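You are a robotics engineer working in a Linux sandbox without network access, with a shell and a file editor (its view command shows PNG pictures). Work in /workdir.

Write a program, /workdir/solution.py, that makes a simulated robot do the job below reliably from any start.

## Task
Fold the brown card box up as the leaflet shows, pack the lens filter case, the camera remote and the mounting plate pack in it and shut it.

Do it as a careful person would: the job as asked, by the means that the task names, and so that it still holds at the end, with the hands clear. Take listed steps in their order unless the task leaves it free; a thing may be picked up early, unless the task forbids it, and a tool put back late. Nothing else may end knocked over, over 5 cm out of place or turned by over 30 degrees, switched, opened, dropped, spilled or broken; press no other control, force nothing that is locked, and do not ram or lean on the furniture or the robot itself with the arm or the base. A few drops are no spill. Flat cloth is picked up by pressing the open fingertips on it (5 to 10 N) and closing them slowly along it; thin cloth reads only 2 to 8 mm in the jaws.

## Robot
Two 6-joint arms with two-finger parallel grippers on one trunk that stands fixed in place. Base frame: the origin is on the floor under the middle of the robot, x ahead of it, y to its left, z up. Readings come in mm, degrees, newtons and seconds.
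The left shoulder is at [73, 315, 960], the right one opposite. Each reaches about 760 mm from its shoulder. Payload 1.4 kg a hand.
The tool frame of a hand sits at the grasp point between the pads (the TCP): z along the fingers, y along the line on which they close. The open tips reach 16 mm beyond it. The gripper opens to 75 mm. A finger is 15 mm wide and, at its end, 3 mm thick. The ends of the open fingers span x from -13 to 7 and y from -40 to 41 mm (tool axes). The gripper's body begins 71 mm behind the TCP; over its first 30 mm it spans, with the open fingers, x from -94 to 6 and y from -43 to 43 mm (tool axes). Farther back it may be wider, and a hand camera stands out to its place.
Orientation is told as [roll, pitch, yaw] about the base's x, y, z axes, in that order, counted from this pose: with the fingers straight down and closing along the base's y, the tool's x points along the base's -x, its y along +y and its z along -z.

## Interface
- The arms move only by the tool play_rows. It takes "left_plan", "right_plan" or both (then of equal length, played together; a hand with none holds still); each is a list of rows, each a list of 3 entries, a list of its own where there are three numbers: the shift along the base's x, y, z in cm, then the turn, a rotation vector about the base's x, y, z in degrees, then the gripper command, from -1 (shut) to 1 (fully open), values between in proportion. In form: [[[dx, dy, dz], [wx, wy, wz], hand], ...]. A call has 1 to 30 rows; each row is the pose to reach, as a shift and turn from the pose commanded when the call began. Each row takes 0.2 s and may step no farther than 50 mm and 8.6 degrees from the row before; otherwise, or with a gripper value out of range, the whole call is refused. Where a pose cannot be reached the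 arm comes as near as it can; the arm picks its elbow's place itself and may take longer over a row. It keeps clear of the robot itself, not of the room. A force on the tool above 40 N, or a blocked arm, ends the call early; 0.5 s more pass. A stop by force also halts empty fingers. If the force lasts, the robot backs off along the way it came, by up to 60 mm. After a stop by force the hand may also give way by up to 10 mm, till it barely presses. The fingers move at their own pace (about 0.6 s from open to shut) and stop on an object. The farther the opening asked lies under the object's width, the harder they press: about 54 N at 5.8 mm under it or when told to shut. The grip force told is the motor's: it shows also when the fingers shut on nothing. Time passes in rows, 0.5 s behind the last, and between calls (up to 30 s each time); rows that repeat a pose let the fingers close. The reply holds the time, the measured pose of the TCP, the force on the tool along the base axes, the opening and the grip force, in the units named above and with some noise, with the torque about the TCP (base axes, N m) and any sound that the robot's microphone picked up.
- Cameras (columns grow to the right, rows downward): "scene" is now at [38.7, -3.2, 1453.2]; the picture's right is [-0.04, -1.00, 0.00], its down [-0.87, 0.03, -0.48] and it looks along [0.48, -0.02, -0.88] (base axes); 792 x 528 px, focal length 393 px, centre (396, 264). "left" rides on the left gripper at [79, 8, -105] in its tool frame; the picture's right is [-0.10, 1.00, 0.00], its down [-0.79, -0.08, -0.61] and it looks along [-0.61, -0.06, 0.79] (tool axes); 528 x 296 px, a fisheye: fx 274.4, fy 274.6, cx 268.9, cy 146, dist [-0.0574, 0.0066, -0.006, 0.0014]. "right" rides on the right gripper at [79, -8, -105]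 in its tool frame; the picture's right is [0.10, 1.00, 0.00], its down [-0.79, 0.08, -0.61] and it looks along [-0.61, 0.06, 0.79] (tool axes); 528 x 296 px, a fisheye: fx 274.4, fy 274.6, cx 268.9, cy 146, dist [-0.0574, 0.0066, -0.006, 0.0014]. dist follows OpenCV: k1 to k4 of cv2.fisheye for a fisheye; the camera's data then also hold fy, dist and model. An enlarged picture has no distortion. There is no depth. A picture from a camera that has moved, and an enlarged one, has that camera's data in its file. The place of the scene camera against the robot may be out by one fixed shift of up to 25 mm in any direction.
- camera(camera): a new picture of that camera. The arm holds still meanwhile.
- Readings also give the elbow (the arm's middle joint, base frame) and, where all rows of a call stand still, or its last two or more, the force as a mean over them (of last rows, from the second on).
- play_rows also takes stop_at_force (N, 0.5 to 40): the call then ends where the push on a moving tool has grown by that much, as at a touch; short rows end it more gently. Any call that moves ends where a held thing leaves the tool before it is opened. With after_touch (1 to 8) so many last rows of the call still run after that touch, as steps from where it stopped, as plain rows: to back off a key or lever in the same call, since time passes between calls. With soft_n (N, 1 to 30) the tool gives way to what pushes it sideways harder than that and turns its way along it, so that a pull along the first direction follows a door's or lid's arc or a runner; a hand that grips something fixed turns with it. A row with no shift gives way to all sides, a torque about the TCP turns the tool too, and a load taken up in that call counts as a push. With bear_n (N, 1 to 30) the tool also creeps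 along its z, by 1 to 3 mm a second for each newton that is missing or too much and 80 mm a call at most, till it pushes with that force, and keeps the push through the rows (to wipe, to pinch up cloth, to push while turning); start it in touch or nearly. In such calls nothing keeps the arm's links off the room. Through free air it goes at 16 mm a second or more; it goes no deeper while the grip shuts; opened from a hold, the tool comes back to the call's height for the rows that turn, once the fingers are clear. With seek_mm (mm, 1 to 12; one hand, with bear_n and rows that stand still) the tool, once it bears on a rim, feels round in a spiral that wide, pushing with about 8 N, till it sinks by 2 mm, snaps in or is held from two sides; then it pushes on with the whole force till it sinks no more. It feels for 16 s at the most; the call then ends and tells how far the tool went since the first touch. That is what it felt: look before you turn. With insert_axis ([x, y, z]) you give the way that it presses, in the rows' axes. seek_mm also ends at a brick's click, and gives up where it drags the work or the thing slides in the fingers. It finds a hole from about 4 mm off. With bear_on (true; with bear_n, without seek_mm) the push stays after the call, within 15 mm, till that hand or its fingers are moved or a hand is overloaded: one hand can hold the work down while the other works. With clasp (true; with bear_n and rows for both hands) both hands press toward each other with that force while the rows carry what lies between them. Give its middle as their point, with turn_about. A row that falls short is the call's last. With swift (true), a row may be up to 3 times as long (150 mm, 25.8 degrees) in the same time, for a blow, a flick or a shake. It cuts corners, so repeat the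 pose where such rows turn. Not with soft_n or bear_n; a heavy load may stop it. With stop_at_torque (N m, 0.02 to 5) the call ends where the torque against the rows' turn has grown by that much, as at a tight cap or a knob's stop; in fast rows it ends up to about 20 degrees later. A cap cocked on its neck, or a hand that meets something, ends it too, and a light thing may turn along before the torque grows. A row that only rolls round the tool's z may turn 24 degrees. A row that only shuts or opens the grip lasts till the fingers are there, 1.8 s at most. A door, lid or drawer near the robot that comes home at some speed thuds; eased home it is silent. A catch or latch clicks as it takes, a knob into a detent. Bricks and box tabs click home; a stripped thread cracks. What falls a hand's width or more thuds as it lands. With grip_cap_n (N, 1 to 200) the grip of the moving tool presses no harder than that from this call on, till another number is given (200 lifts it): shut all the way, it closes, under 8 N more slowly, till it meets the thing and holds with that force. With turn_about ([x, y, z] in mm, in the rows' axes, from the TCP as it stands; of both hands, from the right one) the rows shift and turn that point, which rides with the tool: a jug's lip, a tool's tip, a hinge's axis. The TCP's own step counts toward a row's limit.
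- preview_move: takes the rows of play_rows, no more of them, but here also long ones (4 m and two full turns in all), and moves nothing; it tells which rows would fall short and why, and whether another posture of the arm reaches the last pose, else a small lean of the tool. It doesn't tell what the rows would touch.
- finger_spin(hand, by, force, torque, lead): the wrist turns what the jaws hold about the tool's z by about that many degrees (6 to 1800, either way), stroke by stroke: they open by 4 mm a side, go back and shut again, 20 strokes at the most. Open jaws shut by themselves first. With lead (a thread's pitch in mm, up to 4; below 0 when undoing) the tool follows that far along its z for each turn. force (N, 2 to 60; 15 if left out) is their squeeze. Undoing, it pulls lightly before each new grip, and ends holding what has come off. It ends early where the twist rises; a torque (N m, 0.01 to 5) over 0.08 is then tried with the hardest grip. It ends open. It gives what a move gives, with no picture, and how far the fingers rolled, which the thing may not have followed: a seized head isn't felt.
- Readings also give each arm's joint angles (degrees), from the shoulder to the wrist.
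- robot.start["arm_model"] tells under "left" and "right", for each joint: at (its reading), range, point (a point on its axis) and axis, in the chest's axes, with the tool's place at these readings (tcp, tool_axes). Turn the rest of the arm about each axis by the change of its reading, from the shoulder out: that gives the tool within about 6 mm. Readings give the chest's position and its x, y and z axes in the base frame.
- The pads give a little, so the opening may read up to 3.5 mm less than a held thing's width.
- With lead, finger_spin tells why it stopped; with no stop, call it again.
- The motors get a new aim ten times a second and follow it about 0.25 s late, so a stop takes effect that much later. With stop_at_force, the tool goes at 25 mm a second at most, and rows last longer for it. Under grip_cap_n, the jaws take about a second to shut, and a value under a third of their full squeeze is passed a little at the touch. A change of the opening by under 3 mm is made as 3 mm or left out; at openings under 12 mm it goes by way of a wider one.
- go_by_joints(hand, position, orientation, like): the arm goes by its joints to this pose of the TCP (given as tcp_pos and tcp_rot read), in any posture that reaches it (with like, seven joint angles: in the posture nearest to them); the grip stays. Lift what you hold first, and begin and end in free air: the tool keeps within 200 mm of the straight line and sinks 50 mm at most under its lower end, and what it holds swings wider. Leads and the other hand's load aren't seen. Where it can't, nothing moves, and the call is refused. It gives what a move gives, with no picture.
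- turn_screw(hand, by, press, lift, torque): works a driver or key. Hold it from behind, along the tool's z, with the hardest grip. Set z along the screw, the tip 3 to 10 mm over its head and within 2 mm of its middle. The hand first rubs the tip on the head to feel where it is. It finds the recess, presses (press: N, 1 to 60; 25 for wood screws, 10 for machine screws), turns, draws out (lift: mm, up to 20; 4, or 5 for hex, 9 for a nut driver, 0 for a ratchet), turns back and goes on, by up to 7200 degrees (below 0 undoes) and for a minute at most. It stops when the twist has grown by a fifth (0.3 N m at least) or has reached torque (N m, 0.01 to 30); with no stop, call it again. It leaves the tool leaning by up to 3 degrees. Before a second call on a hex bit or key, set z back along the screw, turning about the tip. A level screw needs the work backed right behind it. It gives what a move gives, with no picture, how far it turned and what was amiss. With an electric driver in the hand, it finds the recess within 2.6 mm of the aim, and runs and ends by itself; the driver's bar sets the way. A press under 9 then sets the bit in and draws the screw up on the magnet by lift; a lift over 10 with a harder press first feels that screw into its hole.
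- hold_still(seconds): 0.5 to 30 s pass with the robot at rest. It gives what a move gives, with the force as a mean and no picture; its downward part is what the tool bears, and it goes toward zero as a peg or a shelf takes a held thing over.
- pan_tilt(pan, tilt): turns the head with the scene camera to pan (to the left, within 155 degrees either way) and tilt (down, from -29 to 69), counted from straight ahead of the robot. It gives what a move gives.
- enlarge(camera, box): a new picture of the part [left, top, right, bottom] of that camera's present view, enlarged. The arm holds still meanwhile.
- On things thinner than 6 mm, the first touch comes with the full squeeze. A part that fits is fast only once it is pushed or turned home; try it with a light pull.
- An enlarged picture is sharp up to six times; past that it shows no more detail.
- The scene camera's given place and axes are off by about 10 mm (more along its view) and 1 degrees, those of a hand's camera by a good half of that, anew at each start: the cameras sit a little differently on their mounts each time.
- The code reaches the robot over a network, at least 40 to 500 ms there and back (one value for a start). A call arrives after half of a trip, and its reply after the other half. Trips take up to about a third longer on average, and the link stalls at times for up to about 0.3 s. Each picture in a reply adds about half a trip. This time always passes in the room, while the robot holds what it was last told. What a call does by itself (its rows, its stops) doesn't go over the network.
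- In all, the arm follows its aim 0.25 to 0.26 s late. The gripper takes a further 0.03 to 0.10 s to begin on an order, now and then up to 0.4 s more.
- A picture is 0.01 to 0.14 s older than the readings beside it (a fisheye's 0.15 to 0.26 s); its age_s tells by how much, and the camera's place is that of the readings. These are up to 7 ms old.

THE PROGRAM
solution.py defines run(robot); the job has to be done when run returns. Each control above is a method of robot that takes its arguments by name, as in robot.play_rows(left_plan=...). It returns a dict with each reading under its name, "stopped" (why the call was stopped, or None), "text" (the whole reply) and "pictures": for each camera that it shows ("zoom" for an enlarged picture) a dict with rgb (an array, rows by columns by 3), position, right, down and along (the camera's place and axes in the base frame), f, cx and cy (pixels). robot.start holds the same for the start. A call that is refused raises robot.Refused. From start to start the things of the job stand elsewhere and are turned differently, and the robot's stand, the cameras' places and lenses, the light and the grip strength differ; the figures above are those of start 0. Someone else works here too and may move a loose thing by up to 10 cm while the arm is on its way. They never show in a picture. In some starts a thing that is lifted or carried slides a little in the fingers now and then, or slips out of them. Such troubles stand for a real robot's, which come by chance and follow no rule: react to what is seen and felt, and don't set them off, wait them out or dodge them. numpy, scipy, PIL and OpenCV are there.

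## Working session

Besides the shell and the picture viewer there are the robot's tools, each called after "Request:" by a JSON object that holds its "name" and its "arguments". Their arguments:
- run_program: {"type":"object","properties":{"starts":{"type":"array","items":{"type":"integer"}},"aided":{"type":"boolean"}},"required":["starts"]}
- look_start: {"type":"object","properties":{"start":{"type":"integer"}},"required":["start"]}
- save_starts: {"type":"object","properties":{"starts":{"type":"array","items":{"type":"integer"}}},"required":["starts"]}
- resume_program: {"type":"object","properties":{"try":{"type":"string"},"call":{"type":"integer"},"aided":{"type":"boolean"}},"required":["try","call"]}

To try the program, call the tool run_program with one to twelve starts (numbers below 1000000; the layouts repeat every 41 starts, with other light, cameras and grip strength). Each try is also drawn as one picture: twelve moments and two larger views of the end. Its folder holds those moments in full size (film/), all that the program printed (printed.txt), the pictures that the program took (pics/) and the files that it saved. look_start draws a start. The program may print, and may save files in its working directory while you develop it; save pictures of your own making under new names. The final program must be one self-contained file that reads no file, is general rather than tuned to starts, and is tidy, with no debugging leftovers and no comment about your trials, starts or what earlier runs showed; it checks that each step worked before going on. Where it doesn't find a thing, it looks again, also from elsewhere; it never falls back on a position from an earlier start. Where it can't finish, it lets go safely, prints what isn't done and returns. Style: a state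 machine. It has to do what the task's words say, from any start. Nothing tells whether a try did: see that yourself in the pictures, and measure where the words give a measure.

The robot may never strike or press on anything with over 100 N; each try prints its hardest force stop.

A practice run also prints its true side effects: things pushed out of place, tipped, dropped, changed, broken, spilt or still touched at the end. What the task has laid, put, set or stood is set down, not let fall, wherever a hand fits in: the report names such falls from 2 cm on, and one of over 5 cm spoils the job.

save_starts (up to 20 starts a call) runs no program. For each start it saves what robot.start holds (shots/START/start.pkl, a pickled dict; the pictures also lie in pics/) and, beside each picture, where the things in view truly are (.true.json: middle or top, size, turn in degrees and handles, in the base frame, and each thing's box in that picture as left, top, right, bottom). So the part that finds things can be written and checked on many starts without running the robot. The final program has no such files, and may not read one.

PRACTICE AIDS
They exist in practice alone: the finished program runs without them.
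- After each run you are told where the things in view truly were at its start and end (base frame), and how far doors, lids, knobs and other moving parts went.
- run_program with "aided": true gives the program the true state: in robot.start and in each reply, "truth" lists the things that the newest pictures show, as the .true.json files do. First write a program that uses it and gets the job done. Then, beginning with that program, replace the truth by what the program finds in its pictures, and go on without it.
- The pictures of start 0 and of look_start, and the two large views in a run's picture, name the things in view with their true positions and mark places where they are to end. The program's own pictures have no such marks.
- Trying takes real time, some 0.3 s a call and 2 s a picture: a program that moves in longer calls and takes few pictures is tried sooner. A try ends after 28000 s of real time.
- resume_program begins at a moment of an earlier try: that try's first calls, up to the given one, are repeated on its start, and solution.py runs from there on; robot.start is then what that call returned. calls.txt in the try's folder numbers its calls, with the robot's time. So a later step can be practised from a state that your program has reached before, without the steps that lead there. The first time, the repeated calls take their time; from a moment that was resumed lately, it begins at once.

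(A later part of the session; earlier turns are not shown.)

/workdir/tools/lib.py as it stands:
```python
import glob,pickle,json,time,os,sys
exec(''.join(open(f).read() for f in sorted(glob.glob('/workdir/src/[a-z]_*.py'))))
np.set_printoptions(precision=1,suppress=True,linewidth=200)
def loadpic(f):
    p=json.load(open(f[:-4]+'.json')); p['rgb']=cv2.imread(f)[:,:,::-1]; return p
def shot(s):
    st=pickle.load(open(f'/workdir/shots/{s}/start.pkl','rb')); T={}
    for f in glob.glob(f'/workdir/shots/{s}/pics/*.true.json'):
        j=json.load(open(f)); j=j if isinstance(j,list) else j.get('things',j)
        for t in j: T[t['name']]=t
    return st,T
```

```bash
cd /workdir && cat src/e_skills.py
```

```text
# ---------------------------------------------------------------------------------------------
# Folding
# ---------------------------------------------------------------------------------------------

LEANS = (0, 10, -10, 20, -20, 30, -30)
IN_REACH = 32


def easiest(options, costs):
    index = int(np.argmin(costs))
    return options[index], float(costs[index])


class Hands:
    """The single moves of the job. Each starts from the box as it was last seen."""

    def __init__(self, rig):
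        self.rig = rig

    def plane(self, hand, place, name, shift=0, side=1, lean=0):
        _, point, inward, _ = PANELS[name]
        inward = place.vector(*inward)
        return Plane(self.rig, hand, place.point(*point) + np.cross(UP, inward) * shift, inward, side, lean)

    def choose(self, hand, name, stages, leans=LEANS, shifts=None, sides=(1, -1), load=None):
        """The easiest way (shift, side, lean) for a hand to work at a crease, and its cost.

        Stages pair places of the box with fingertip poses (u, z, roll) that are needed there.
        A load (u, force) is pressed down in the last of these.
        """
        shifts = PLAY[name] * vec(0, -0.5, 0.5, -1, 1) if shifts is None else shifts
        ways = [(shift, side, lean) for shift in shifts for side in sides for lean in leans]
        costs = np.zeros(len(ways))
        for place, keys in stages:
            planes = [self.plane(hand, place, name, *way) for way in ways]
            tips, axes = map(np.array, zip(*(plane.keys(keys) for plane in planes)))
            costs = np.maximum(costs, strain(hand, tips, axes))
        if load:
            force = 4 * planes[0].inward - load[1] * UP
            at = np.array([plane.point(load[0], 0) for plane in planes])
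            costs += np.maximum(0, sag(hand, tips[:, -1], axes[:, -1], force, at) - 15)
        return easiest(ways, costs + [abs(shift) / 50 + 0.15 * abs(lean) for shift, _, lean in ways])

    def pressing_axes(self, hand, tips, bodies, along, strict=3):
        """Tool axes for shut fingers on the card, with the hand's width along a direction."""
        options = [(frame(-body, turn(2, yaw) @ along), strict * abs(sind(yaw)) + 3 * index)
                   for index, body in enumerate(bodies) for yaw in range(0, 360, 15)]
        axes = np.array([[option] * len(tips) for option, _ in options])
        costs = strain(hand, np.array(tips), axes) + [extra for _, extra in options]
        return easiest(options, costs)[0][0]

    def drag(self, start, goal):
        """Slide the flat blank under two fingertips."""
        spots = {"left": (-20, 110), "right": (-20, -200)}
        axes = {}
        for hand, out in zip(HANDS, (1, -1)):
            tips = [place.point(*spots[hand], z) for place in (start, goal) for z in (3, 70)]
            bodies = [vec(-back, 0.35 * out, 1) for back in (0, 0.25, 0.5)]
            axes[hand] = self.pressing_axes(hand, tips, bodies, vec(0, out, 0))

        def both(tips, press=0, pulls=dict.fromkeys(HANDS, 0)):
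            return {hand: [aim(hand, tip, axes[hand], 0, pulls[hand] - UP * press) for tip in tips[hand]]
                    for hand in HANDS}

        def over(places, z):
            return {hand: [place.point(*spots[hand], z) for place in places] for hand in HANDS}

        for hand, poses in both(over([start], 60)).items():
            self.rig.travel(hand, poses[0])
        self.rig.move(**both(over([start], 14)), rest=1, grip_cap_n=200)
        self.rig.move(**both(over([start], 1), 5), step=10)
        ways = {hand: goal.point(*spot) - start.point(*spot) for hand, spot in spots.items()}
        headings = {hand: way / max(length(way), 15) for hand, way in ways.items()}
        ends = {hand: self.rig.tip(hand) + ways[hand] + 8 * headings[hand] for hand in HANDS}
        pulls = {hand: 3.5 * headings[hand] for hand in HANDS}
        places = [start.towards(goal, share) for share in (0.25, 0.5, 0.75, 1)]
        for _ in range(4):
            self.rig.move(**both(over(places, 1), 5, pulls), step=15, rest=1)
            short = {hand: (ends[hand] - self.rig.tip(hand)) * (1, 1, 0) for hand in HANDS}
            if max(map(length, short.values())) < 6:
                break
            places = [goal]
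            pulls = {hand: pulls[hand] + short[hand] / max(6, length(short[hand]) / 2) for hand in HANDS}
        tips = {hand: self.rig.tip(hand) for hand in HANDS}
        self.rig.move(**both({hand: [tips[hand]] for hand in HANDS}, 3))
        self.rig.move(**both({hand: [tips[hand] + UP * z for z in (10, 20, 80)] for hand in HANDS}))

    def carry(self, box, goal):
        """Slide the box by a side that stands."""
        options = []
        for name in ("near", "far"):
            angle = box.angles[name]
            if angle > 60:
                keys = [(*(vec(0, 1.5) + r * ray(angle)), angle - 90) for r in (37, 100)]
                for hand in HANDS:
                    way, cost = self.choose(hand, name, [(box.place, keys), (goal, keys)], shifts=(0, -35, 35))
                    options.append((cost, hand, name, way))
        _, hand, name, way = min(options)
        angle = box.angles[name]

        def pose(place, height, width):
            return self.plane(hand, place, name, *way).pose(*(vec(0, 1.5) + height * ray(angle)), angle - 90, width)

        self.rig.travel(hand, pose(box.place, 100, 40))
        self.rig.move(**{hand: [pose(box.place, 80, 40), pose(box.place, 37, 40)]}, rest=1)
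        self.rig.move(**{hand: [jaws(0)]}, rest=1, grip_cap_n=200)
        path = [pose(box.place.towards(goal, share), 37, 0) for share in np.linspace(0, 1, 7)[1:]]
        self.rig.move(**{hand: path}, step=20, swing=5, rest=1)
        self.rig.settle(hand, path[-1])
        self.rig.move(**{hand: [jaws(30), pose(goal, 100, 30)]})

    def hold(self, hand, place, a, b, press, lean=(0, 0), pull=0):
        """Pin the card to the table with shut fingers, the hand leaning by angles along a and b."""
        tip = place.point(a, b, CARD)
        body = place.vector(*np.tan(np.radians(lean)), 1)
        axes = self.pressing_axes(hand, [tip], [body], place.vector(1, 0), 25)
        self.rig.travel(hand, aim(hand, tip + 100 * UP, axes))
        self.rig.move(**{hand: [aim(hand, tip + 75 * UP, axes, 0), aim(hand, tip + 15 * UP, axes, 0)]},
                      rest=1, grip_cap_n=200)
        self.rig.move(**{hand: [aim(hand, tip, axes, 0, -2 * UP),
                                aim(hand, tip, axes, 0, place.vector(0, pull, -press))]}, step=12)
        return hand, tip, axes

    def unhold(self, hold):
        hand, tip, axes = hold
        self.rig.move(**{hand: [aim(hand, tip + UP * height, axes, 0) for height in (10, 110)]}, step=20)

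    def pry(self, box, name, hand, table_edge):
        """Start a panel that lies flat: one fingertip pins its crease, the other levers its edge."""
        depth, press = DEPTH[name], 20
        keys = ((-30, 0, -4), (-26, 10, 18), (-23, 18, 38))
        shifts = PLAY[name] * vec(0, -0.5, 0.5, -1, 1)
        room = np.array([self.plane(hand, box.place, name, shift).point(-depth - 10, 0)[0] for shift in shifts])
        shifts = shifts[room >= min(table_edge + 12, room.max())]
        way, _ = self.choose(hand, name, [(box.place, keys)], shifts=shifts, load=(15, press))
        plane = self.plane(hand, box.place, name, *way)
        width, middle, roll = min(75, depth + 22), 2 - depth / 2, -3.0

        def flat(z, width, force):
            return plane.pose(middle, z, roll, width, push=(0, -force), at=(middle, 0))

        plane.arrive(flat(70, width, 0), flat(15, width, 0), times=2)
        plane.go(flat(1.5, width, 2), flat(1.5, width, 0.6 * press), step=12)
        z = np.clip(plane.where()[1], -10, 10)
        gain, former = 0.07, 0
        for _ in range(5):
            plane.go(flat(z, width, 0.8 * press))
            centre = plane.pressure_centre()
            if -26 < centre < 4:
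                break
            gain *= 0.6 if centre * former < 0 else 1
            former, roll = centre, roll + gain * (-11 - centre)
        plane.go(flat(z, depth + 5, 0.8 * press), grip_cap_n=30)
        plane.level = roll

        def lever(roll, shift, push):
            return plane.pose(u, z, roll, depth - 15, width / 2, (push, -press), (u + shift, 0))

        for roll, squeeze in ((4, 8), (12, 10), (21, 12), (30, 13), (38, 14)):
            width = plane.width()
            u, z = plane.where(width / 2)
            lead = [lever(0, -width / 2, 0), lever(0, -width / 3, 1), lever(1, -width / 6, 2)] if roll == 4 else []
            plane.go(*lead, lever(roll, min(roll, 23) * 13 / press, 3), swing=3, grip_cap_n=squeeze)
            if self.rig.squeeze(hand) < 2 and plane.width() < depth - 8:
                break
        width = plane.width()
        plane.go(plane.pose(u, z, 0.8 * roll, 75, width / 2, (0, -5), (u, 0)),
                 plane.pose(u, z + 8, 0.3 * roll, 75, width / 2), plane.pose(u, 70, 0, 75, 37.5), step=20, swing=6)

    def pinch(self, plane, depth, angle):
        """Shut the jaws on a panel that has left the table; this stands it upright between them."""
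        width = min(75, depth * cosd(angle) + 22)
        z = 0 if angle < 35 else depth * sind(angle) - 22
        bite = depth * sind(angle) - z
        middle = width / 2 - depth * cosd(angle) - 13
        plane.arrive(plane.pose(middle, 90, 0, width), plane.pose(middle, max(z + 15, 15), 0, width))
        if z:
            plane.go(plane.pose(middle, z + 1.5, 0, width))
        else:
            plane.go(*[plane.pose(middle, 1.5, 0, width, push=(0, -force), at=(middle, 0)) for force in (2, 5)],
                     step=12)
            plane.bias = plane.bias + UP * np.clip(plane.where()[1] - 1.5, -8, 8)
        touch = bite / np.tan(np.radians(min(angle, 85)))
        poses = []
        for width, lead in [(w, w + 5) for w in np.arange(touch + 4, 12, -5)] + [(0, 10), (0, 5), (0, 0)]:
            now = max(angle, atand(bite, lead))
            u = min(lead, touch) / 2 - depth * cosd(now)
            poses.append(plane.pose(u, 1.5 + depth * sind(now) - bite, 0, width, push=(0, -4), at=(u / 2, 0)))
        plane.go(*poses, rest=1)
        if 1 < plane.width() < 8:
            return True
        plane.go(jaws(40), plane.pose(0, 100, 0, 40))
        return False

    @staticmethod
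    def crease_under(plane):
        """Where the pinched panel's crease is (u), and how far above it the fingertips are."""
        u, z = plane.where()
        radius = (z - 1.5) / cosd(plane.roll())
        return u - radius * sind(plane.roll()), radius

    def fold_over(self, box, name, hand, goal):
        """Pinch a panel, slide the box to the goal by it, and fold it so far that it rests upright."""
        depth = DEPTH[name]
        r = depth - 20
        for peak in (48, 44, 40):
            stages = [(box.place, ((-25, 0, 0), (0, r, 0), (0, 90, 0))),
                      (goal, ((0, r, 0), (0, 90, 0), (r * sind(peak), r * cosd(peak), peak)))]
            way, cost = self.choose(hand, name, stages, leans=LEANS[:5])
            if cost < IN_REACH:
                break
        plane = self.plane(hand, box.place, name, *way)
        if not self.pinch(plane, depth, box.angles[name]):
            return False
        foot, radius = self.crease_under(plane)
        floor = plane.bias[2]

        def roll(place, angle, press, moment, out=0, width=0):
            plane = self.plane(hand, place, name, *way)
            plane.bias = UP * floor
            u, z = vec(foot, 1.5) + (radius - floor + out) * ray(90 + angle)
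            return plane.pose(u, z, angle, width, push=(0, -press), at=(foot + 1000 * moment / max(press, 1), 0))

        if not box.place.near(goal, 1, 1):
            path = [roll(box.place.towards(goal, share), 0, 0, 0) for share in np.linspace(0, 1, 5)]
            plane.go(*path, step=20, swing=5, rest=1)
        plane.go(*[roll(goal, angle, 4, 0.2) for angle in np.linspace(0, peak, 7)[1:]], rest=1)
        self.rig.wait(5.5)
        rest = (76 + peak) * 0.63 - 90
        plane.go(*[roll(goal, angle, 1, 0) for angle in np.linspace(peak, rest, 5)[1:]],
                 jaws(30), roll(goal, rest, 0, 0, 45, 30))
        return True

    def flatten(self, box, name, hand, peak):
        """Press a standing panel far over, between a fingertip on the card and one behind it."""
        depth, press, shove = DEPTH[name], 17, 5
        u = min(69 - depth * cosd(box.angles[name]), depth + 8)
        keys = ((u - 37, 0, 0), (u - 37, 80, 0), (u - 32, 22, 32), (u - 10, 10, 32))
        way, _ = self.choose(hand, name, [(box.place, keys)], load=(u - 5, press))
        plane = self.plane(hand, box.place, name, *way)
        tips, axes = plane.keys(keys)
        press *= min(1, 18.5 / sag(hand, tips[-1], axes[-1], 4 * plane.inward - press * UP, plane.point(u - 5, 0)))
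        z = 3

        def pose(roll, width, force, back=0, push=0):
            return plane.pose(u, z, roll, width, width / 2, (push, -force), (u - back, 0))

        plane.arrive(plane.pose(u, 85, 0, 75, 37.5), plane.pose(u, 75, 0, 75, 37.5))
        plane.go(plane.pose(u, 15, 0, 75, 37.5), pose(4, 75, 2), pose(4, 75, 7), step=20)
        u, z = plane.where(37.5)
        plane.bias = vec(0, 0, 0)
        touch = vec(0, 1.5) + min(35, depth - 15) * ray(peak) + 1.5 * ray(peak - 90)
        width, roll = np.hypot(u - touch[0], touch[1] - 4), atand(touch[1] - 4, u - touch[0])
        if roll > 32:
            slope = np.tan(np.radians(180 - peak))
            width, roll = (u * slope - 1) / (sind(32) + cosd(32) * slope), 32
        plane.go(pose(4, 75, press), pose(32, 70, press, 0, shove / 2),
                 *[pose(32, w, press, 8, shove) for w in np.linspace(70, width + 6, 6)[1:]], swing=5, rest=1)
        plane.go(pose(roll, width, press, 10, shove / 2), rest=2)
        self.rig.wait(5)
        u = plane.where(plane.width() / 2)[0]
        plane.go(pose(roll, width + 6, 0.7 * press, 5), pose(25, 50, 8), pose(15, 72, 6), pose(8, 75, 3),
                 plane.pose(u - 3, z + 15, 3, 75, 37.5), plane.pose(u - 10, 85, 0, 75, 37.5), step=20)

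    def turn_ear(self, box, name):
        """Pinch an ear from above and twist it round its crease."""
        side_name, point, inward, _ = PANELS[name]
        sign, stand = np.sign(point[0]), box.angles[side_name]
        corner = box.place.point(sign * HALF, point[1], CARD / 2)
        straight = -box.place.vector(*inward)
        start, peak = max(20, box.angles[name]), 151

        def directions(tilt, angle):
            up = box.place.vector(sign * cosd(tilt), 0, sind(tilt))
            return up, straight * cosd(angle) + box.place.vector(-sign * sind(tilt), 0, cosd(tilt)) * sind(angle)

        def target(way, angle, height, free=False):
            side, lean, tilt = way
            up, out = directions(tilt, angle)
            axes = frame(out * sind(lean) - up * cosd(lean), out * side)
            if not free:
                return corner + up * height + out * 40, axes
< truncated lines 285-321 >
...oll)), roll, width, push=force * ray(angle + 90), at=edge)

        plane.go(*[pose(angle, 25 * angle / 85, 4.5) for angle in (10, 20, 30, 40, 55, 70, 85)], step=15)
        self.rig.wait(3)
        plane.go(pose(70, 15, 2), pose(52, 0, 0), rest=1)
        plane.go(jaws(30), pose(52, 0, 0).raised(45, 30))
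        self.unhold(hold)
        return True

    def roll_front(self, box):
        """Stand the front wall up, roll the inner wall over the ears and press its tabs home."""
        hold = self.hold_floor(box.place)
        plane = self.plane("left", box.place, "front", -42, side=-1)
        self.rig.travel("left", plane.straddle(-110, 100, -30, 72))
        plane.go(plane.straddle(-110, 100, -30, 72), plane.straddle(-115, 45, -68, 72),
                 plane.straddle(-100, 32, -68, 72), rest=1, grip_cap_n=200)
        plane.bias = self.rig.settle("left", plane.straddle(-100, 32, -68, 72))
        poses = [plane.straddle(u, 32, -68, 72, (force, 0)) for u, force in ((-50, 2), (-20, 2.5), (-2.5, 4))]
        poses += [plane.span(on_inner_wall(fold, 52), vec(-3, 34), (3, min(-2, -4.5 * sind(fold))))
                  for fold in (50, 65, 80, 90, 100)]
        plane.go(*poses, step=22, swing=6, rest=1)
        plane.go(*[plane.span(vec(*inner), vec(-5, z), (0, -force), inner)
                   for inner, z, force in (((48, 46), 30, 8), ((46, 36), 24, 12), ((44, 24), 18, 12))], step=12, rest=2)
        plane.go(plane.span(vec(44, 10), vec(-3, 10), (0, -6), (40, 8)), rest=2)
        plane.go(*[plane.span(vec(u, 12), vec(-1.5, 12), (0, -2)) for u in (36, 30, 24, 18, 14)], rest=2)
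        clicked = self.seat_tabs(plane)
        self.unhold(hold)
        return clicked

    def seat_tabs(self, plane):
        """Bear down on the wall's top with the fingers' roots while the tips squeeze the wall's foot."""
        def pose(lean, z, width, force):
            plane.lean = -lean
            tip, axes = plane.point(3.4, z) + plane.bias, plane.axes(0)
            return aim("left", tip, axes, width, -force * UP, tip + axes @ vec(-90, 0, -87))

        self.rig.sounds = ""
        plane.go(*[pose(lean, 12, 15, 4) for lean in (12, 18, 24)], swing=4, rest=2)
        for force in (20, 25):
            plane.go(pose(24, 16, 15, 12), pose(24, 16, 15, 12), pose(24, 16, 15, force), rest=3)
            for width in (8, 15, 0):
                plane.go(pose(24, 16, width, force), rest=5)
            if "click" in self.rig.sounds:
                break
        plane.go(pose(24, 20, 30, 0), rest=1)
        plane.go(pose(10, 100, 30, 0))
        return "click" in self.rig.sounds

    def plane_for(self, hand, place, name, poses, sides=(1, -1)):
        """The plane in which a hand reaches all that poses(plane) gives most easily."""
        leans = LEANS + (40, -40)
        planes = [self.plane(hand, place, name, 0, side, lean) for side in sides for lean in leans]
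        rows = [poses(plane) for plane in planes]
        axes = np.array([[pose.axes for pose in row] for row in rows])
        tips = np.array([[pose.position for pose in row] for row in rows]) + axes @ TIP
        return easiest(planes, strain(hand, tips, axes) + [0.15 * abs(plane.lean) for plane in planes])[0]

    def raise_back(self, box):
        """Lift the lid by its flap, then push it on from below until the back wall is upright."""
        flap, top = box.angles["flap"], 58
        rest = (top - 22) * 0.55
        hold = self.hold("left", box.place, 0, 25, 12, lean=(0, 25))

        def by_flap(plane, angle, out, width, force=0):
            bend = min(0.42 * angle, 8)
            tip = on_lid(angle - bend, bend, LID) + out * ray(angle + flap)
            return plane.pose(*tip, 0.92 * angle + flap - 90, width, push=force * ray(angle + 90))

        def from_below(plane, angle, force=0, slip=0):
            tip = on_lid(angle, 0, LID + slip, -2) - 42 * ray(max(angle, 44))
            return plane.pose(*tip, 0.4 * max(0, angle - 44) - 65, 0, push=force * ray(angle + 90))

        def from_behind(plane, angle, force=0):
            return plane.pose(*on_lid(90, angle, 135, -4), -45, 0, push=force * ray(180 + angle))

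        if box.angles["back"] + box.angles["lid"] < 17:
            keys = ((0, 80), (0, 26), (25, 26), (top, 26), (20, 75))
            plane = self.plane_for("right", box.place, "back", lambda p: [by_flap(p, *key, 0) for key in keys])
            plane.arrive(by_flap(plane, 0, 80, 40), by_flap(plane, 0, 70, 40))
            plane.go(by_flap(plane, 0, 26, 40), rest=1)
            plane.go(jaws(0), rest=2)
            plane.go(*[by_flap(plane, angle, 26, 0, 1.5) for angle in np.linspace(0, top, 9)[1:]], step=25, rest=5)
            plane.go(*[by_flap(plane, angle, 26, 0) for angle in np.linspace(top, rest, 4)[1:]], step=25)
            plane.go(jaws(30), by_flap(plane, rest, 75, 30))
        else:
            rest = box.angles["back"] + box.angles["lid"]
        plane = self.plane_for("right", box.place, "back",
                               lambda p: [from_below(p, angle) for angle in (rest - 5, 50, 90)] + [from_behind(p, 30)])
        edge = on_lid(rest, 0, LID)
        self.rig.travel("right", plane.pose(*(edge + (-50, 80)), -10, 0))
        plane.go(plane.pose(*(edge + (-50, 0)), -55, 0), plane.pose(*(edge + (-20, -40)), -65, 0),
                 from_below(plane, rest - 4), rest=1)
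        plane.go(*[from_below(plane, angle, 1.2, 0.08 * (angle - rest)) for angle in np.linspace(rest, 90, 8)], step=25)
        plane.go(from_behind(plane, 12, 2.5), from_behind(plane, 24, 2), from_behind(plane, 32, 1.5), rest=10)
        plane.go(from_behind(plane, 15), *[from_below(plane, angle) for angle in (90, 75, 60)],
                 plane.pose(-170, 220, -20, 0))
        self.unhold(hold)

    def shut_lid(self, box):
        """The right hand brings the lid over, the left hand tucks its flap in, the right presses it home."""
        def behind(plane, angle, forward=0, down=0):
            wall, start, way = vec(-1.5, 48), on_lid(90, angle, 0, -5.5), ray(90 + angle)
            along = way @ (wall - start)
            lid = start + way * (along + np.sqrt(along**2 - length(wall - start)**2 + 73**2))
            return plane.span(lid, wall, (forward, -down), lid)

        def stop(angle, forward):
            pose = behind(back, angle)
            tip = back.point(-1.5, 48)
            return aim("right", pose.position + pose.axes @ TIP, pose.axes, pose.width, back.inward * forward, tip)

        def over(plane, angle, distance, width, slant=36, push=(0, 0)):
            u, z = on_lid(90, angle, distance, -2)
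            return plane.pose(2 * HALF - u, z, 90 - angle - slant, width, width / 2, push)

        front = self.plane_for("left", box.place, "front", lambda p: [
            p.straddle(-14, 100, 0, 36), p.straddle(-2, 30, 0, 10), p.straddle(-2, 30, -35, 36),
            p.straddle(-50, 100, -35, 36), over(p, 40, 150, 75, 50), over(p, 79, 120, 50)])
        back = self.plane_for("right", box.place, "back", lambda p: [
            p.straddle(-200, 28, -68, 30), p.straddle(-100, 28, -68, 50), behind(p, 20), behind(p, 90)])

        front.arrive(front.straddle(-14, 100, 0, 36), front.straddle(-14, 75, 0, 36))
        front.go(front.straddle(-14, 30, 0, 36))
        front.go(jaws(0), rest=4, grip_cap_n=15)
        back.arrive(back.straddle(-250, 110, -45, 30), back.straddle(-230, 28, -68, 30))
        back.go(back.straddle(-120, 28, -68, 40), back.straddle(-75, 35, -68, 60, (1, 0)),
                back.straddle(-40, 44, -68, 73, (2, 0)), behind(back, 20, 4), step=20, rest=1)
        front.go(*[front.straddle(-2, 30, roll, width, (force, 0))
                   for roll, width, force in ((-5, 14, 2), (-15, 22, 3), (-25, 30, 3), (-35, 36, 3))])
        back.go(*[behind(back, angle, 3, angle / 25) for angle in (30, 40, 50)], swing=6, rest=1)
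        self.rig.move(right=[behind(back, 52, 0, 2.5)], left=[front.straddle(-2, 30, -35, 36)])
        front.go(front.straddle(-50, 100, -35, 36), front.straddle(-60, 190, -10, 75), front.straddle(0, 205, 0, 75))
        front.go(over(front, 54, 138, 75, 36), over(front, 62, 135, 75, 30, (0, -1)), step=15, rest=1)
        self.rig.move(left=[over(front, 63, 135, 62, 33, (1, -1)), over(front, 64, 128, 52, 36, (2, -1)),
                            over(front, 65, 122, 50, 36, (3.5, -1))],
                      right=[stop(54, 1), stop(54, 2), stop(54, 3.5)], step=8, rest=2)
        self.rig.move(left=[over(front, angle, 122, 50, 36, (3.5, -2)) for angle in (70, 75, 79)],
                      right=[stop(angle, 3.5) for angle in (58, 63, 68)], step=8, rest=2)
        self.rig.move(left=[over(front, 79, 126, 62, 25, (1, -2))], right=[behind(back, 81, 1, 5)], swing=4, rest=1)
        front.go(over(front, 68, 135, 75, 25), front.straddle(-60, 150, -10, 75))
        back.go(behind(back, 86, 0, 8), behind(back, 92, 0, 15), swing=3, rest=10)
        back.go(behind(back, 90), behind(back, 88).raised(25), step=8, rest=1)
        self.rig.lift("right", 100)

    def touch(self, spots):
        """Rest both hands' shut fingertips on the flat blank, leaning so that the head sees them."""
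        planes = {hand: Plane(self.rig, hand, spots[hand], vec(0, out, 0), out) for hand, out in zip(HANDS, (1, -1))}
        for hand, plane in planes.items():
            plane.lean = easiest(LEANS[:2] + LEANS[3::2], [
                strain(hand, *Plane(self.rig, hand, plane.origin, plane.inward, plane.side, lean).keys(
                    ((0, 0, 42), (0, 60, 42)))) + 0.3 * lean for lean in LEANS[:2] + LEANS[3::2]])[0]
            self.rig.travel(hand, plane.pose(0, 60, 42, 0))

        def both(z, press=0):
            return {hand: [plane.pose(0, z, 42, 0, push=(0, -press))] for hand, plane in planes.items()}

        self.rig.move(**both(18), rest=1, grip_cap_n=200)
        self.rig.move(**both(0, 4), step=8)
        return both(60)

    def grips(self, name, item, obstacles, leans, skews=(0,)):
        """Planes in which a hand can take a thing across its width, each with its cost."""
        width, depth = ITEMS[name]
        reach = min(75, width + 26) / 2 + 3
        ways = [(quarter + skew, side, lean, 0.25 * abs(skew) + 0.15 * abs(lean))
                for quarter in ((0, 90) if width == depth else (0,))
                for skew in skews for side in (1, -1) for lean in leans]
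        result = []
        for hand in HANDS:
            planes = [Plane(self.rig, hand, item.origin, item.vector(cosd(yaw), sind(yaw)), side, lean)
                      for yaw, side, lean, _ in ways]
            tips, axes = map(np.array, zip(*(plane.keys(((0, 2, 0), (0, 80, 0))) for plane in planes)))
            outline = np.array([(x, y * reach, 0) for x in (7, -20) for y in (-1, 1)]
                               + [(x, y, -87) for x in (100, 6, -94) for y in (-43, 43)])
            points = tips[:, :1] + outline @ np.swapaxes(axes[:, 0], -1, -2)
            costs = strain(hand, tips, axes) + [way[-1] for way in ways] + 2 * obstacles(points).max(-1)
            result += zip(planes, costs)
        return sorted(result, key=lambda grip: grip[1])

    def reach_for(self, plane, name):
        width = min(75, ITEMS[name][0] + 26)
        plane.arrive(plane.pose(0, 80, 0, width), plane.pose(0, 45, 0, width))

    def pick(self, plane, name):
        """Go down round a thing until the fingertips feel the table, and take it."""
        width = min(75, ITEMS[name][0] + 26)
        plane.go(plane.pose(0, 14, 0, width), *[plane.pose(0, 0, 0, width, push=(0, -force)) for force in (2, 6)],
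                 step=14)
        floor = plane.where()[1]
        if floor < 11:
            plane.go(plane.pose(0, floor + 2, 0, width), plane.pose(0, floor + 2, 0, 0), rest=5, grip_cap_n=30)
            if self.holds(plane.hand, name):
                plane.bias = plane.bias + UP * floor
                return True
        plane.go(jaws(width), plane.pose(0, 80, 0, width))
        return False

    def holds(self, hand, name):
        return abs(self.rig.width(hand) - ITEMS[name][0] + 1.5) < 5 and self.rig.squeeze(hand) > 5

    def put(self, source, target, name, height):
        """Carry the held thing at a height from one plane's origin to another's and set it down."""
        hand, width = source.hand, ITEMS[name][0] + 9
        target.bias = UP * source.bias[2]
        path = [source.pose(0, 25, 0, 0)]
        for share in np.linspace(0, 1, 6):
            path.append(self.aloft(source, target, share, height))
        path.append(target.pose(0, min(height, 75), 0, 0))
        for poses in (path[:2], path[2:]):
            source.go(*poses, rest=1)
            if not self.holds(hand, name):
                return False
        lead = self.rig.settle(hand, path[-1])
        target.bias = target.bias + lead * (1, 1, 0)
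        target.go(target.pose(0, 14, 0, 0), step=15)
        target.go(target.pose(0, 1, 0, 0, push=(0, -4)), step=6, rest=1)
        z = target.where()[1] - source.bias[2] + lead[2]
        target.go(target.pose(0, min(z, 20), 0, 0), jaws(width), rest=3)
        target.go(target.pose(0, 85, 0, width), step=20)
        return True

    @staticmethod
    def aloft(source, target, share, height):
        """A pose on the way between two planes, turning the way that the wrist allows."""
        ends = [plane.pose(0, height, 0, 0) for plane in (source, target)]
        low = [plane.pose(0, 60, 0, 0) for plane in (source, target)]
        joints = [inverse_kinematics(source.hand, pose.position, pose.axes)[0] for pose in low]
        axes = forward_kinematics(source.hand, joints[0] + share * (joints[1] - joints[0]))[3]
        tips = [pose.position + pose.axes @ TIP for pose in ends]
        tip = tips[0] + share * (tips[1] - tips[0])
        across = np.cross(unit((tip - SHOULDER[source.hand]) * (1, 1, 0)), UP)
        for tilt in range(0, 50, 5):
            tilted = Rotation.from_rotvec(across * np.radians(tilt)).as_matrix() @ axes
            if inverse_kinematics(source.hand, tip - tilted @ TIP, tilted)[1] > 6:
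                break
        return aim(source.hand, tip, tilted, 0)

    def rake(self, name, item, hand):
        """Draw a thing that lies out of the jaws' reach towards the shoulder, by its far edge."""
        inward = unit((SHOULDER[hand] - item.origin) * (1, 1, 0))
        far = abs(item.local(item.origin + inward)[:2]) @ ITEMS[name] / 2
        options = [(Plane(self.rig, hand, item.origin, inward, side), roll) for side in (1, -1) for roll in (35, 42, 50, 58)]
        (plane, roll), _ = easiest(options, [
            strain(hand, *plane.keys(((-far / 2, 16, roll), (-far / 2, 50, roll), (120, 16, roll)))) + 0.2 * roll
            for plane, roll in options])
        plane.arrive(plane.pose(0, 70, roll, 0), plane.pose(0, 36, roll, 0))
        plane.go(plane.pose(0, ITEM_HEIGHT, roll, 0, push=(0, -3)), step=8)
        plane.go(plane.pose(120, ITEM_HEIGHT, roll, 0, push=(1, -3)), step=12)
        plane.go(plane.pose(120, 80, roll, 0))
```

```bash
cd /workdir && cat src/f_job.py; cat dev/truth_eyes.py dev/hooks.py; cat /tmp/c.py /tmp/r.py
```

```text
# ---------------------------------------------------------------------------------------------
# The job
# ---------------------------------------------------------------------------------------------

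STARTED = 13
IN_BOX = {"lens filter case": (-50, 0), "camera remote": (26, 30), "mounting plate pack": (22, -28)}


def work_places(edge):
    """Where the arms can do each part of the job, on a table whose near edge is at this x."""
    return {
        "near": Place(max(395, edge + 182), 140, 10),
        "far": Place(np.clip(edge + 180, 370, 410), 140, 10),
        "tray": Place(np.clip(edge + 180, 390, 410), 140, 10),
        "near wing": Place(max(450, edge + 215), 50, -13),
        "lid": Place(np.clip(edge + 125, 450, 460), 50, -13),
        "back": Place(np.clip(edge + 100, 420, 435), 130, 0),
    }


def corners(name, item):
    width, depth = ITEMS[name]
    return item.world(np.array([(a * width, b * depth, 0) for a, b in ((1, 1), (1, -1), (-1, -1), (-1, 1))]) / 2)


def outside(points, outline):
    """How far points lie outside the convex hull of an outline; negative within it."""
    hull = cv2.convexHull(np.float32(outline[:, :2]))
    flat = np.reshape(points[..., :2], (-1, 2))
    return -np.reshape([cv2.pointPolygonTest(hull, tuple(point), True) for point in flat], points.shape[:-1])


class Job:
    """A state machine: each state looks, acts on what it sees and names the state that follows."""

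    def __init__(self, robot):
        self.rig = Rig(robot)
        self.hands = Hands(self.rig)
        self.eyes = Eyes(self.rig)
        self.box = None
        self.places = {}
        self.state = "survey"
        self.states = {
            "survey": (self.survey, "find the blank"),
            "sides": (self.fold_sides, "fold the sides up"),
            "ears": (self.fold_ears, "turn the ears in"),
            "front": (self.fold_front, "roll the front wall in"),
            "lid panels": (self.fold_lid_panels, "fold the lid's wings and flap"),
            "back": (self.fold_back, "raise the back wall"),
            "pack": (self.pack, "pack the things"),
            "shut": (self.shut, "shut the box"),
        }

    def run(self):
        try:
            while self.state != "done":
                self.state = self.states[self.state][0]()
            print("The box is folded, packed and shut.")
        except (Stuck, self.rig.robot.Refused) as trouble:
            self.let_go()
            names = list(self.states)
            left = [self.states[name][1] for name in names[names.index(self.state):]]
            print(f"Stopped: {trouble}. Not done: {'; '.join(left)}.")

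    def let_go(self):
        try:
            for hand in HANDS:
                if length(self.rig.position(hand) - PARKED[hand].position) > 30:
                    self.rig.move(**{hand: [self.rig.measured(hand, min(75, self.rig.width(hand) + 15))]}, rest=2)
                    self.rig.lift(hand, 80)
            self.rig.park()
        except self.rig.robot.Refused:
            pass

    def look(self, place=None, **expected):
        """See the box anew. Angles that the last move should have changed are given as ranges."""
        self.rig.park()
        self.box = self.eyes.box(self.box, place, expected)
        return self.box

    def survey(self):
        self.rig.park()
        self.box = self.eyes.survey()
        for spots in (((-50, 70), (-50, -220)), ((40, 120), (40, -170))):
            away = self.hands.touch({hand: self.box.place.point(*spot) for hand, spot in zip(HANDS, spots)})
            self.eyes.note_fingertips()
            self.rig.move(**away)
        self.rig.park()
        self.box = self.eyes.calibrate(self.box)
        self.places = work_places(self.eyes.table_edge)
        return "sides"

    def bring(self, goal, tolerance=(15, 5)):
        """Move the box to a place on the table, after taking loose things out of its way."""
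        self.clear_way(goal)
        for _ in range(4):
            if self.box.place.near(goal, *tolerance):
                return
            if max(self.box.angles["near"], self.box.angles["far"]) > 60:
                self.hands.carry(self.box, goal)
            else:
                self.hands.drag(self.box.place, goal)
            self.look(goal)
        if not self.box.place.near(goal, 30, 10):
            raise Stuck("the box does not slide to its place")

    def swept(self, *places):
        return np.concatenate([self.box.changed(place).footprint() for place in (self.box.place,) + places])

    def clear_way(self, *goals):
        for _ in range(8):
            items = self.eyes.items(self.box)
            swept = self.swept(*goals)
            blocking = [name for name, item in items.items() if outside(corners(name, item), swept).min() < 22]
            if not blocking:
                return
            self.set_aside(blocking[0], items)
        raise Stuck("a thing stays in the box's way")

    def obstacles(self, name, items):
        """A function that tells how deep points of a hand would reach into things other than this one."""
        solids = [(corners(other, item), ITEM_HEIGHT) for other, item in items.items() if other != name]
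        solids += [(outline, outline[:, 2].max() - TABLE) for outline in self.box.outlines().values()]

        def depth(points):
            height = points[..., 2] - TABLE
            result = np.where(height > 30, 15 - self.eyes.leaflet_distance(points), 0)
            for outline, top in solids:
                low = height < top + 5
                if low.any():
                    result[low] = np.maximum(result[low], 6 - outside(points[low], outline))
            return np.clip(result, 0, 12)
        return depth

    def take(self, plane, name, item):
        self.hands.reach_for(plane, name)
        if self.eyes.still_there(name, item, plane.hand) and self.hands.pick(plane, name):
            return True
        self.rig.lift(plane.hand, 40)
        return False

    def set_aside(self, name, items):
        """Move a thing to a free spot beside the work, within easy reach."""
        item = items[name]
        leans = (0, 10, -10, 20, -20, 30, 38, 44)
        plane, cost = self.hands.grips(name, item, self.obstacles(name, items), leans, (0, 12, -12, 24, -24))[0]
        if cost > IN_REACH + 12:
            self.hands.rake(name, item, min(HANDS, key=lambda hand: length(SHOULDER[hand] - item.origin)))
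        elif self.take(plane, name, item):
            spot = self.free_spot(name, items, plane)
            target = Plane(self.rig, plane.hand, spot, plane.inward, plane.side, plane.lean)
            self.hands.put(plane, target, name, 30)
        self.look()

    def free_spot(self, name, items, plane):
        x, y = np.meshgrid(np.arange(260, 600, 15.0), np.arange(-600, 601, 15.0))
        spots = np.stack([x, y, 0 * x + TABLE], axis=-1).reshape(-1, 3)
        spots = spots[abs(length((spots - SHOULDER[plane.hand])[:, :2]) - 370) < 130]
        names = list(self.places)
        ahead = [self.places[name] for name in names[{"sides": 0, "ears": 2, "front": 2}.get(self.state, 3):]]
        short = np.maximum(0, 85 - outside(spots, self.swept(*(ahead if self.state != "pack" else ()))))
        short += np.maximum(0, 65 - self.eyes.table_room(spots))
        for other, item in items.items():
            if other != name:
                short += np.maximum(0, 105 - length(spots - item.origin))
        axes = np.broadcast_to(plane.axes(0), (len(spots), 1, 3, 3))
        costs = short + strain(plane.hand, spots[:, None] + 30 * UP, axes) + 0.02 * length(spots - plane.origin)
        return easiest(spots, costs)[0]

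    def stand_up(self, name, hand, start, finish, least):
        """Pry a panel off the table at one place, and fold it at another until it rests upright."""
        for _ in range(9):
            angle = self.box.angles[name]
            if angle >= least:
                return
            if angle < STARTED:
                self.bring(start)
                self.hands.pry(self.box, name, hand, self.eyes.table_edge)
                self.look(**{name: (0, 45)})
            else:
                self.clear_way(finish)
                folded = self.hands.fold_over(self.box, name, hand, finish)
                self.look(finish if folded else None, **{name: (0, 100)})
        if self.box.angles[name] < least - 5:
            raise Stuck(f"the {name} panel does not stay up")

    def fold_sides(self):
        places = self.places
        if self.box.place.x < 400:
            self.stand_up("far", "left", places["far"], places["far"], 76)
        self.stand_up("near", "left", places["near"], places["tray"], 76)
        self.stand_up("far", "left", places["far"], places["tray"], 76)
        return "ears"

    def fold_ears(self):
        self.bring(self.places["tray"])
        for _ in range(3):
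            ears = [name for name in EARS if self.box.angles[name] < 72]
            if not ears:
                return "front"
            hold = self.hands.hold("right", self.box.place, 0, -305, 10, lean=(0, -25))
            for name in ears:
                self.hands.turn_ear(self.box, name)
            self.hands.unhold(hold)
            self.look(**dict.fromkeys(ears, (0, 110)), near=(60, 100), far=(60, 100))
        raise Stuck("an ear does not stay in")

    def fold_front(self):
        for _ in range(10):
            angles = self.box.angles
            self.bring(self.places["tray"], (20, 6))
            if angles["front"] > 28:
                if self.hands.roll_front(self.box):
                    self.box = self.box.changed(front=90, top=83, inner=97, near=90, far=90)
                    self.look()
                    return "lid panels"
                self.look(front=(20, 100), top=(0, 95), inner=(0, 125))
            elif angles["inner"] + angles["top"] < STARTED:
                self.hands.pry(self.box, "inner", "left", self.eyes.table_edge)
                self.look(inner=(0, 45))
            else:
                self.hands.lift_front(self.box)
                self.look(front=(0, 70), inner=(0, 70))
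        raise Stuck("the front wall's tabs do not click in")

    def fold_lid_panels(self):
        places = self.places
        for name, start in (("near wing", places["near wing"]), ("far wing", places["lid"])):
            self.stand_up(name, "right", start, places["lid"], 65)
            for peak in (158, 163, 168):
                if self.box.angles[name] >= 90:
                    break
                self.hands.flatten(self.box, name, "right", peak)
                self.look(**{name: (60, 110)})
        self.stand_up("flap", "right", places["lid"], places["lid"], 73)
        return "back"

    def fold_back(self):
        self.bring(self.places["back"])
        for _ in range(3):
            self.hands.raise_back(self.box)
            self.look(back=(0, 60), lid=(0, 30))
            if self.box.angles["back"] > 22:
                return "pack"
        raise Stuck("the back wall does not rise")

    def pack(self):
        for _ in range(14):
            items = self.eyes.items(self.box, everything=True)
            loose = [name for name, item in items.items() if abs(self.box.place.local(item.origin)[:2]).max() > HALF]
            if not loose:
                return "shut"
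            self.pack_one(loose[0], items)
        raise Stuck("a thing does not get into the box")

    def pack_one(self, name, items):
        item, place = items[name], self.box.place
        options = []
        for plane, cost in self.hands.grips(name, item, self.obstacles(name, items), (0, 10, 20)):
            target = Plane(self.rig, plane.hand, place.point(*IN_BOX[name], CARD), place.vector(0, 1), 1, plane.lean)
            options.append((max(cost, strain(plane.hand, *target.keys(((0, 0, 0), (0, 85, 0))))), plane, target))
        cost, plane, target = min(options, key=lambda option: option[0])
        if cost > IN_REACH:
            self.set_aside(name, items)
            return
        if self.take(plane, name, item):
            beyond_lid = place.local(item.origin)[1] < -HALF
            lid_top = max(outline[:, 2].max() for outline in self.box.outlines().values()) - TABLE
            self.hands.put(plane, target, name, lid_top + 30 if beyond_lid else 80)
            self.rig.move(**{plane.hand: [self.hands.aloft(target, target, 0, lid_top + 30 if beyond_lid else 100)
                                          .raised(0, self.rig.command[plane.hand].width)]})
        self.look()

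    def shut(self):
        self.hands.shut_lid(self.box)
        self.look(back=(20, 95), lid=(0, 98), flap=(30, 120))
        if self.box.angles["lid"] > 85 and self.box.angles["flap"] > 80:
            return "done"
        raise Stuck("the lid is not shut")


def run(robot):
    Job(robot).run()


class Eyes:
    def __init__(s,rig): s.rig=rig; s.k=0
    def zoom(s,pts,margin,tag,**info):
        p=s.scene; d=pts*(1,s.rig.sign,1)-p['position']; z=d@p['along']; u,v=p['cx']+p['f']*d@p['right']/z,p['cy']+p['f']*d@p['down']/z
        m=margin*p['f']/z.mean(); w=max(np.ptp(u)+2*m,1.5*(np.ptp(v)+2*m))/2; cu,cv=(u.max()+u.min())/2,(v.max()+v.min())/2
        r=s.rig.call('enlarge',camera='scene',box=[int(cu-w),int(cv-w/1.5),int(cu+w),int(cv+w/1.5)]); s.keep(tag,r['pictures']['zoom'],**info)
    def keep(s,tag,p,**info):
        DATA.append(dict(tag=tag,n=NCALL[0],cx=p['cx'],sign=s.rig.sign,truth=dict(TRUTH),fresh=set(FRESH),**info)); pickle.dump(DATA,open('data.pkl','wb'))
    def survey(s):
        rig=s.rig; note(rig.robot.start); rig.call('pan_tilt',pan=0,tilt=55); s.scene=rig.call('camera',camera='scene')['pictures']['scene']; s.keep('scene',s.scene)
        if abs(TRUTH['box']['yaw'])<90: rig.mirror()
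        for y in(1,-1): s.zoom(np.array([(x,y*v,TABLE) for x in(190,800) for v in(0,640)]),0,'half')
        B=true_box(rig); s.zoom(np.concatenate(list(B.outlines().values())),40,'flat'); s.table_edge=B.footprint()[:,0].min()-10
        log('survey',show(B),'edge',s.table_edge); return B
    def note_fingertips(s):
        for h in HANDS: s.zoom(s.rig.tip(h)[None],55,'tip',hand=h,tip=s.rig.tip(h),axes=s.rig.axes(h))
        log('tips',*[s.rig.tip(h)[2]-743 for h in HANDS])
    def calibrate(s,B): return s.box(B,None,{})
    def box(s,B,place,expected):
        pts=np.concatenate([o for p in(B.place,place or B.place) for k in(0,1) for o in B.changed(p,**{n:v[k] for n,v in expected.items()}).outlines().values()])
        s.zoom(pts,35,'box'); GOT.clear(); b=true_box(s.rig,B); got=GOT
        for n in list(expected)*2:
            if n not in got:
                c=b.changed(**{n:np.mean(expected[n])}).outlines()[n].mean(0); h='right' if c[1]<110 else 'left'; s.alt=1-getattr(s,'alt',0)
                s.rig.travel(h,Pose(vec(np.clip(c[0]-90-40*s.alt,230,420),min(c[1]-30,-10) if h=='right' else c[1],max(900,min(c[2]+110,960))+(130 if b.angles['back']>20 or 'back' in expected else 0)*0.6),FINGERS_DOWN))
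                s.rig.call('camera',camera=s.rig.real(h)); b=true_box(s.rig,b); s.rig.park()
        DATA[-1]['got']=set(got)
        DATA[-1].update(prior=(B.place.x,B.place.y,B.place.yaw,dict(B.angles)),goal=place and (place.x,place.y,place.yaw),expected=expected,now=(b.place.x,b.place.y,b.place.yaw,dict(b.angles))); pickle.dump(DATA,open('data.pkl','wb'))
        log('   ',NCALL[0],show(b,B),*(['tilt',TRUTH['box']['tilt']] if TRUTH['box']['tilt'] else []),*['?'+n for n in expected if n not in got]); return b
    def items(s,box,everything=False):
        if everything or s.k==0 or getattr(s,'stale',0):
            p=s.rig.call('camera',camera='scene')['pictures']['scene']; s.keep('items',p)
        s.k=1; s.stale=0; T=true_items(s.rig); now={n:np.round([p.x,p.y,z,t]).astype(int).tolist() for n,(p,z,t) in T.items()}
        for n in now:
            if now[n]!=getattr(s,'was',{}).get(n): log('   ',n,now[n],*([np.round(box.place.local(T[n][0].origin)[:2]),int(wrap(T[n][0].yaw-box.place.yaw,90))] if everything else []))
        s.was=now; return {n:v[0] for n,v in T.items()}
    def still_there(s,name,item,hand):
        s.stale=1; r=s.rig.call('camera',camera=s.rig.real(hand)); s.keep('hover',r['pictures'][s.rig.real(hand)],name=name,hand=hand,tip=s.rig.tip(hand),axes=s.rig.axes(hand))
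        d=length(true_items(s.rig)[name][0].origin-item.origin)
        if d>8: log('   moved',name,d)
        return d<=8
    def leaflet_distance(s,p): return 100+0*p[...,0]
    def table_room(s,p): return np.minimum(p[...,0]-s.table_edge,545-abs(p[...,1]))
_run=run
def run(robot):
    try: _run(robot)
    except Exception:
        import traceback; log(traceback.format_exc()); raise
    log('end',NCALL[0])

_rake=Hands.rake
def rake(self,*a): JOB[0].eyes.stale=1; return _rake(self,*a)
Hands.rake=rake
JOB=[None]; _ji=Job.__init__
def ji(self,r): _ji(self,r); JOB[0]=self
Job.__init__=ji


# ---- development hooks -----------------------------------------------------------------------
import pickle, time, sys
np.set_printoptions(precision=1,suppress=True,linewidth=220)
LOG=open('log.txt','w'); DATA=[]; TRUTH={}; FRESH=set(); GOT=set(); NCALL=[0]; RIG=[None]
def log(*a):
    print(*['%.1f'%x if isinstance(x,(float,np.floating)) else x for x in a],file=LOG,flush=True)
TN={'front wall':'front','wall top':'top','inner wall':'inner','back wall':'back','lid':'lid','lid flap':'flap'}
def note(r):
    if 'truth' in r: FRESH.clear()
    for t in r.get('truth',[]):
        n=t['name'].replace('brown card box','').strip() or 'box'; TRUTH[n]=t; FRESH.add(n)
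def tname(n,sign):
    if n in TN: return TN[n]
    w=n.split(); s='near' if (w[0]=='right')==(sign>0) else 'far'
    return s+{'side':'','lid':' wing','front':' front ear','back':' back ear'}[w[1]]
def true_box(rig,prior=None):
    t=TRUTH['box']; c=t['centre']; yaw=wrap(t['yaw']+180) if rig.sign>0 else -wrap(t['yaw'])
    a=dict(prior.angles) if prior else {}
    a.update({tname(n,rig.sign):t['now'] for n,t in TRUTH.items() if 'now' in t and (n in FRESH or not prior)})
    P=Place(c[0],c[1]*rig.sign,yaw); GOT.update(tname(n,rig.sign) for n in FRESH if 'now' in TRUTH[n]); direct={tname(n,rig.sign) for n in FRESH if 'now' in TRUTH[n]}
    for n in FRESH:
        if n.endswith('ear'):
            side=tname(n,rig.sign).split()[0]; v=np.array(TRUTH[n]['axis'])*(1,rig.sign,1)@P.axes; sg=-1 if side=='near' else 1
            ang=atand(v[2],sg*v[0]); ang=(ang+20)%180-20
            if side not in direct: a[side]=float(ang); GOT.add(side)
    return Box(P,a)
def true_items(rig):
    return {n:(Place(TRUTH[n]['centre'][0],TRUTH[n]['centre'][1]*rig.sign,TRUTH[n]['yaw']*rig.sign),TRUTH[n]['centre'][2]-748,TRUTH[n]['tilt']) for n in ITEMS if n in TRUTH}
SHORT={'near':'n','far':'f','near front ear':'nf','far front ear':'ff','far back ear':'fb','near back ear':'nb','front':'c1','top':'c2','inner':'c3','near wing':'nw','far wing':'fw','flap':'fl','back':'c4','lid':'c5'}
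def show(b,former=None):
    return '(%.0f,%.0f,%.0f) '%(b.place.x,b.place.y,b.place.yaw)+' '.join('%s=%.0f'%(s,b.angles[n]) for n,s in SHORT.items() if abs(b.angles[n]-(former.angles[n] if former else 0))>1.4)
_call=Rig.call
def call(self,control,**k):
    RIG[0]=self
    try: r=_call(self,control,**k)
    except self.robot.Refused as e:
        log('  REFUSED',control,str(e)[:120]); raise
    NCALL[0]+=1; note(r)
    for l in r['text'].split('\n'):
        if not l.startswith(('clock','left_','right_','chest','head pan','taken','stops so far')) and 'joints allow' not in l and 'times; it has' not in l and l.strip():
            log('  !',NCALL[0],sys._getframe(2).f_code.co_name,sys._getframe(3).f_code.co_name,l.replace('; the commanded pose is now the measured one','').replace('approached as far as the arm can: ','')[:150])
    return r
Rig.call=call
def traced(cls,name,detail=False):
    f=getattr(cls,name)
    def g(self,*a,**k):
        n=NCALL[0]; r=f(self,*a,**k)
        log(n,name,*[x if isinstance(x,(str,int,float)) else '(%.0f,%.0f,%.0f)'%(x.x,x.y,x.yaw) for x in a if isinstance(x,(str,int,float,Place))],*(['->',r] if isinstance(r,(bool,np.bool_)) else []),*WAY); WAY.clear(); return r
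    setattr(cls,name,g)
WAY=[]
_choose=Hands.choose
def choose(self,*a,**k):
    r=_choose(self,*a,**k); WAY[:]=['[%.0f %d %d c%.0f]'%(*r[0],r[1])]; return r
Hands.choose=choose
for n in('drag','carry','pry','fold_over','flatten','turn_ear','lift_front','roll_front','raise_back','shut_lid','pick','put','rake'):
    if hasattr(Hands,n): traced(Hands,n)
src=open('/tmp/r.py').read().split("if __name__")[0]; exec(src)
def hide(V,w):
    m=np.zeros(V.warmth.shape,np.float32)
    for s in(-1,1): cv2.fillPoly(m,[np.int32([(264+s*(w-14),92),(264+s*(w+18),92),(264+s*(w+115),225),(264+s*(w+125),296),(264+s*(w-22),296)])],1)
    m[228:,90:440]=1; V.hidden=m
R={}
for s in(14,8,5):
    d=pickle.load(open(f'runs/076_start{s}/cal.pkl','rb')); B=Box(Place(*d['place'])); ims=[]
    for sh in d['shots']:
        V=View(sh['pic'],1); hide(V,sh['width']); p0,a0=V.position.copy(),V.axes.copy()
        x,E,res,w,H=fitcam(V,B,(30,24,18,14,10,6,4,3,3)); ok=(w>.3)&(abs(res)<1.5)
        sh.update(p0=p0,a0=a0,p=V.position,a=V.axes,H=H,q=ok.sum()/max(1,E.outer.sum()),n=ok.sum()); ims.append(draw(V,E,res,w)); del sh['pic']
        if s==8: print(sh['hand'][0],np.round(sh['joints']).astype(int),x[:3],x[3:],'tool',x[3:]@sh['axes'],'sd',np.sqrt(np.diag(np.linalg.inv(H)))[:3],ok.sum(),round(sh['q'],2))
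    R[s]=d
    if s==5: cv2.imwrite('view/a.png',np.vstack([np.hstack(ims[i:i+3]) for i in range(0,9,3)]))
pickle.dump(R,open('/tmp/cal.pkl','wb'))
exec(open('/workdir/tools/lib.py').read())
def fitcam(V,B,reaches=(24,16,10,6,4,3,3),sig=vec(15,15,15,4,4,4)):
    p0,a0=V.position.copy(),V.axes.copy(); x=np.zeros(6)
    for r in reaches:
        E=Edges(B,V); card=card_map(V,E); off,w=match(V,card,E,r)
        J=np.c_[-E.normals,-np.cross(E.points-V.position,E.normals)*np.pi/180]; dx=np.zeros(6)
        for k in range(4):
            res=off-J@dx; W=w/(1+(res/(r/4+.3))**2)**2/1.5**2
            H=J.T@(W[:,None]*J)+np.diag(sig**-2.); dx=np.linalg.solve(H,J.T@(W*off)-x/sig**2)
        x=x+dx; V.position=p0+x[:3]; V.axes=Rotation.from_rotvec(np.radians(x[3:])).as_matrix()@a0
    return x,E,off-J@dx,w,H
def draw(V,E,res,w,k=1):
    im=cv2.resize(V.rgb[:,:,::-1].astype(np.uint8),None,fx=k,fy=k)
    for p,o,r,ww in zip(V.project(E.points),E.outer,res,w): cv2.circle(im,tuple(np.int32(p*k+k/2)),1,(255,255,0) if not o else (0,255,0) if ww>.3 and abs(r)<1.5 else (0,0,255),-1)
    return im
if __name__=='__main__':
  acc={}
  for s in(14,8,5):
    d=pickle.load(open(f'runs/076_start{s}/cal.pkl','rb')); V=View(d['zoom'],1); B=Box(Place(*d['place'])); t=time.time()
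    x,E,res,w,H=fitcam(V,B,sig=vec(30,30,30,2,2,2)); print(s,x,np.sqrt(np.diag(np.linalg.inv(H))),len(res),(w>.3).mean(),np.median(res[w>.3]),res[w>.3].std(),time.time()-t)
    for c,r,ww in zip(E.chosen,res,w):
        if ww>.3: acc.setdefault((list(PANELS)[EDGE_PANELS[c]],*np.round(EDGE_OUTS[c][:2],1).tolist()),[]).append(r)
  for k,v in acc.items(): print(k,len(v),round(np.median(v),1),end='; ')
```

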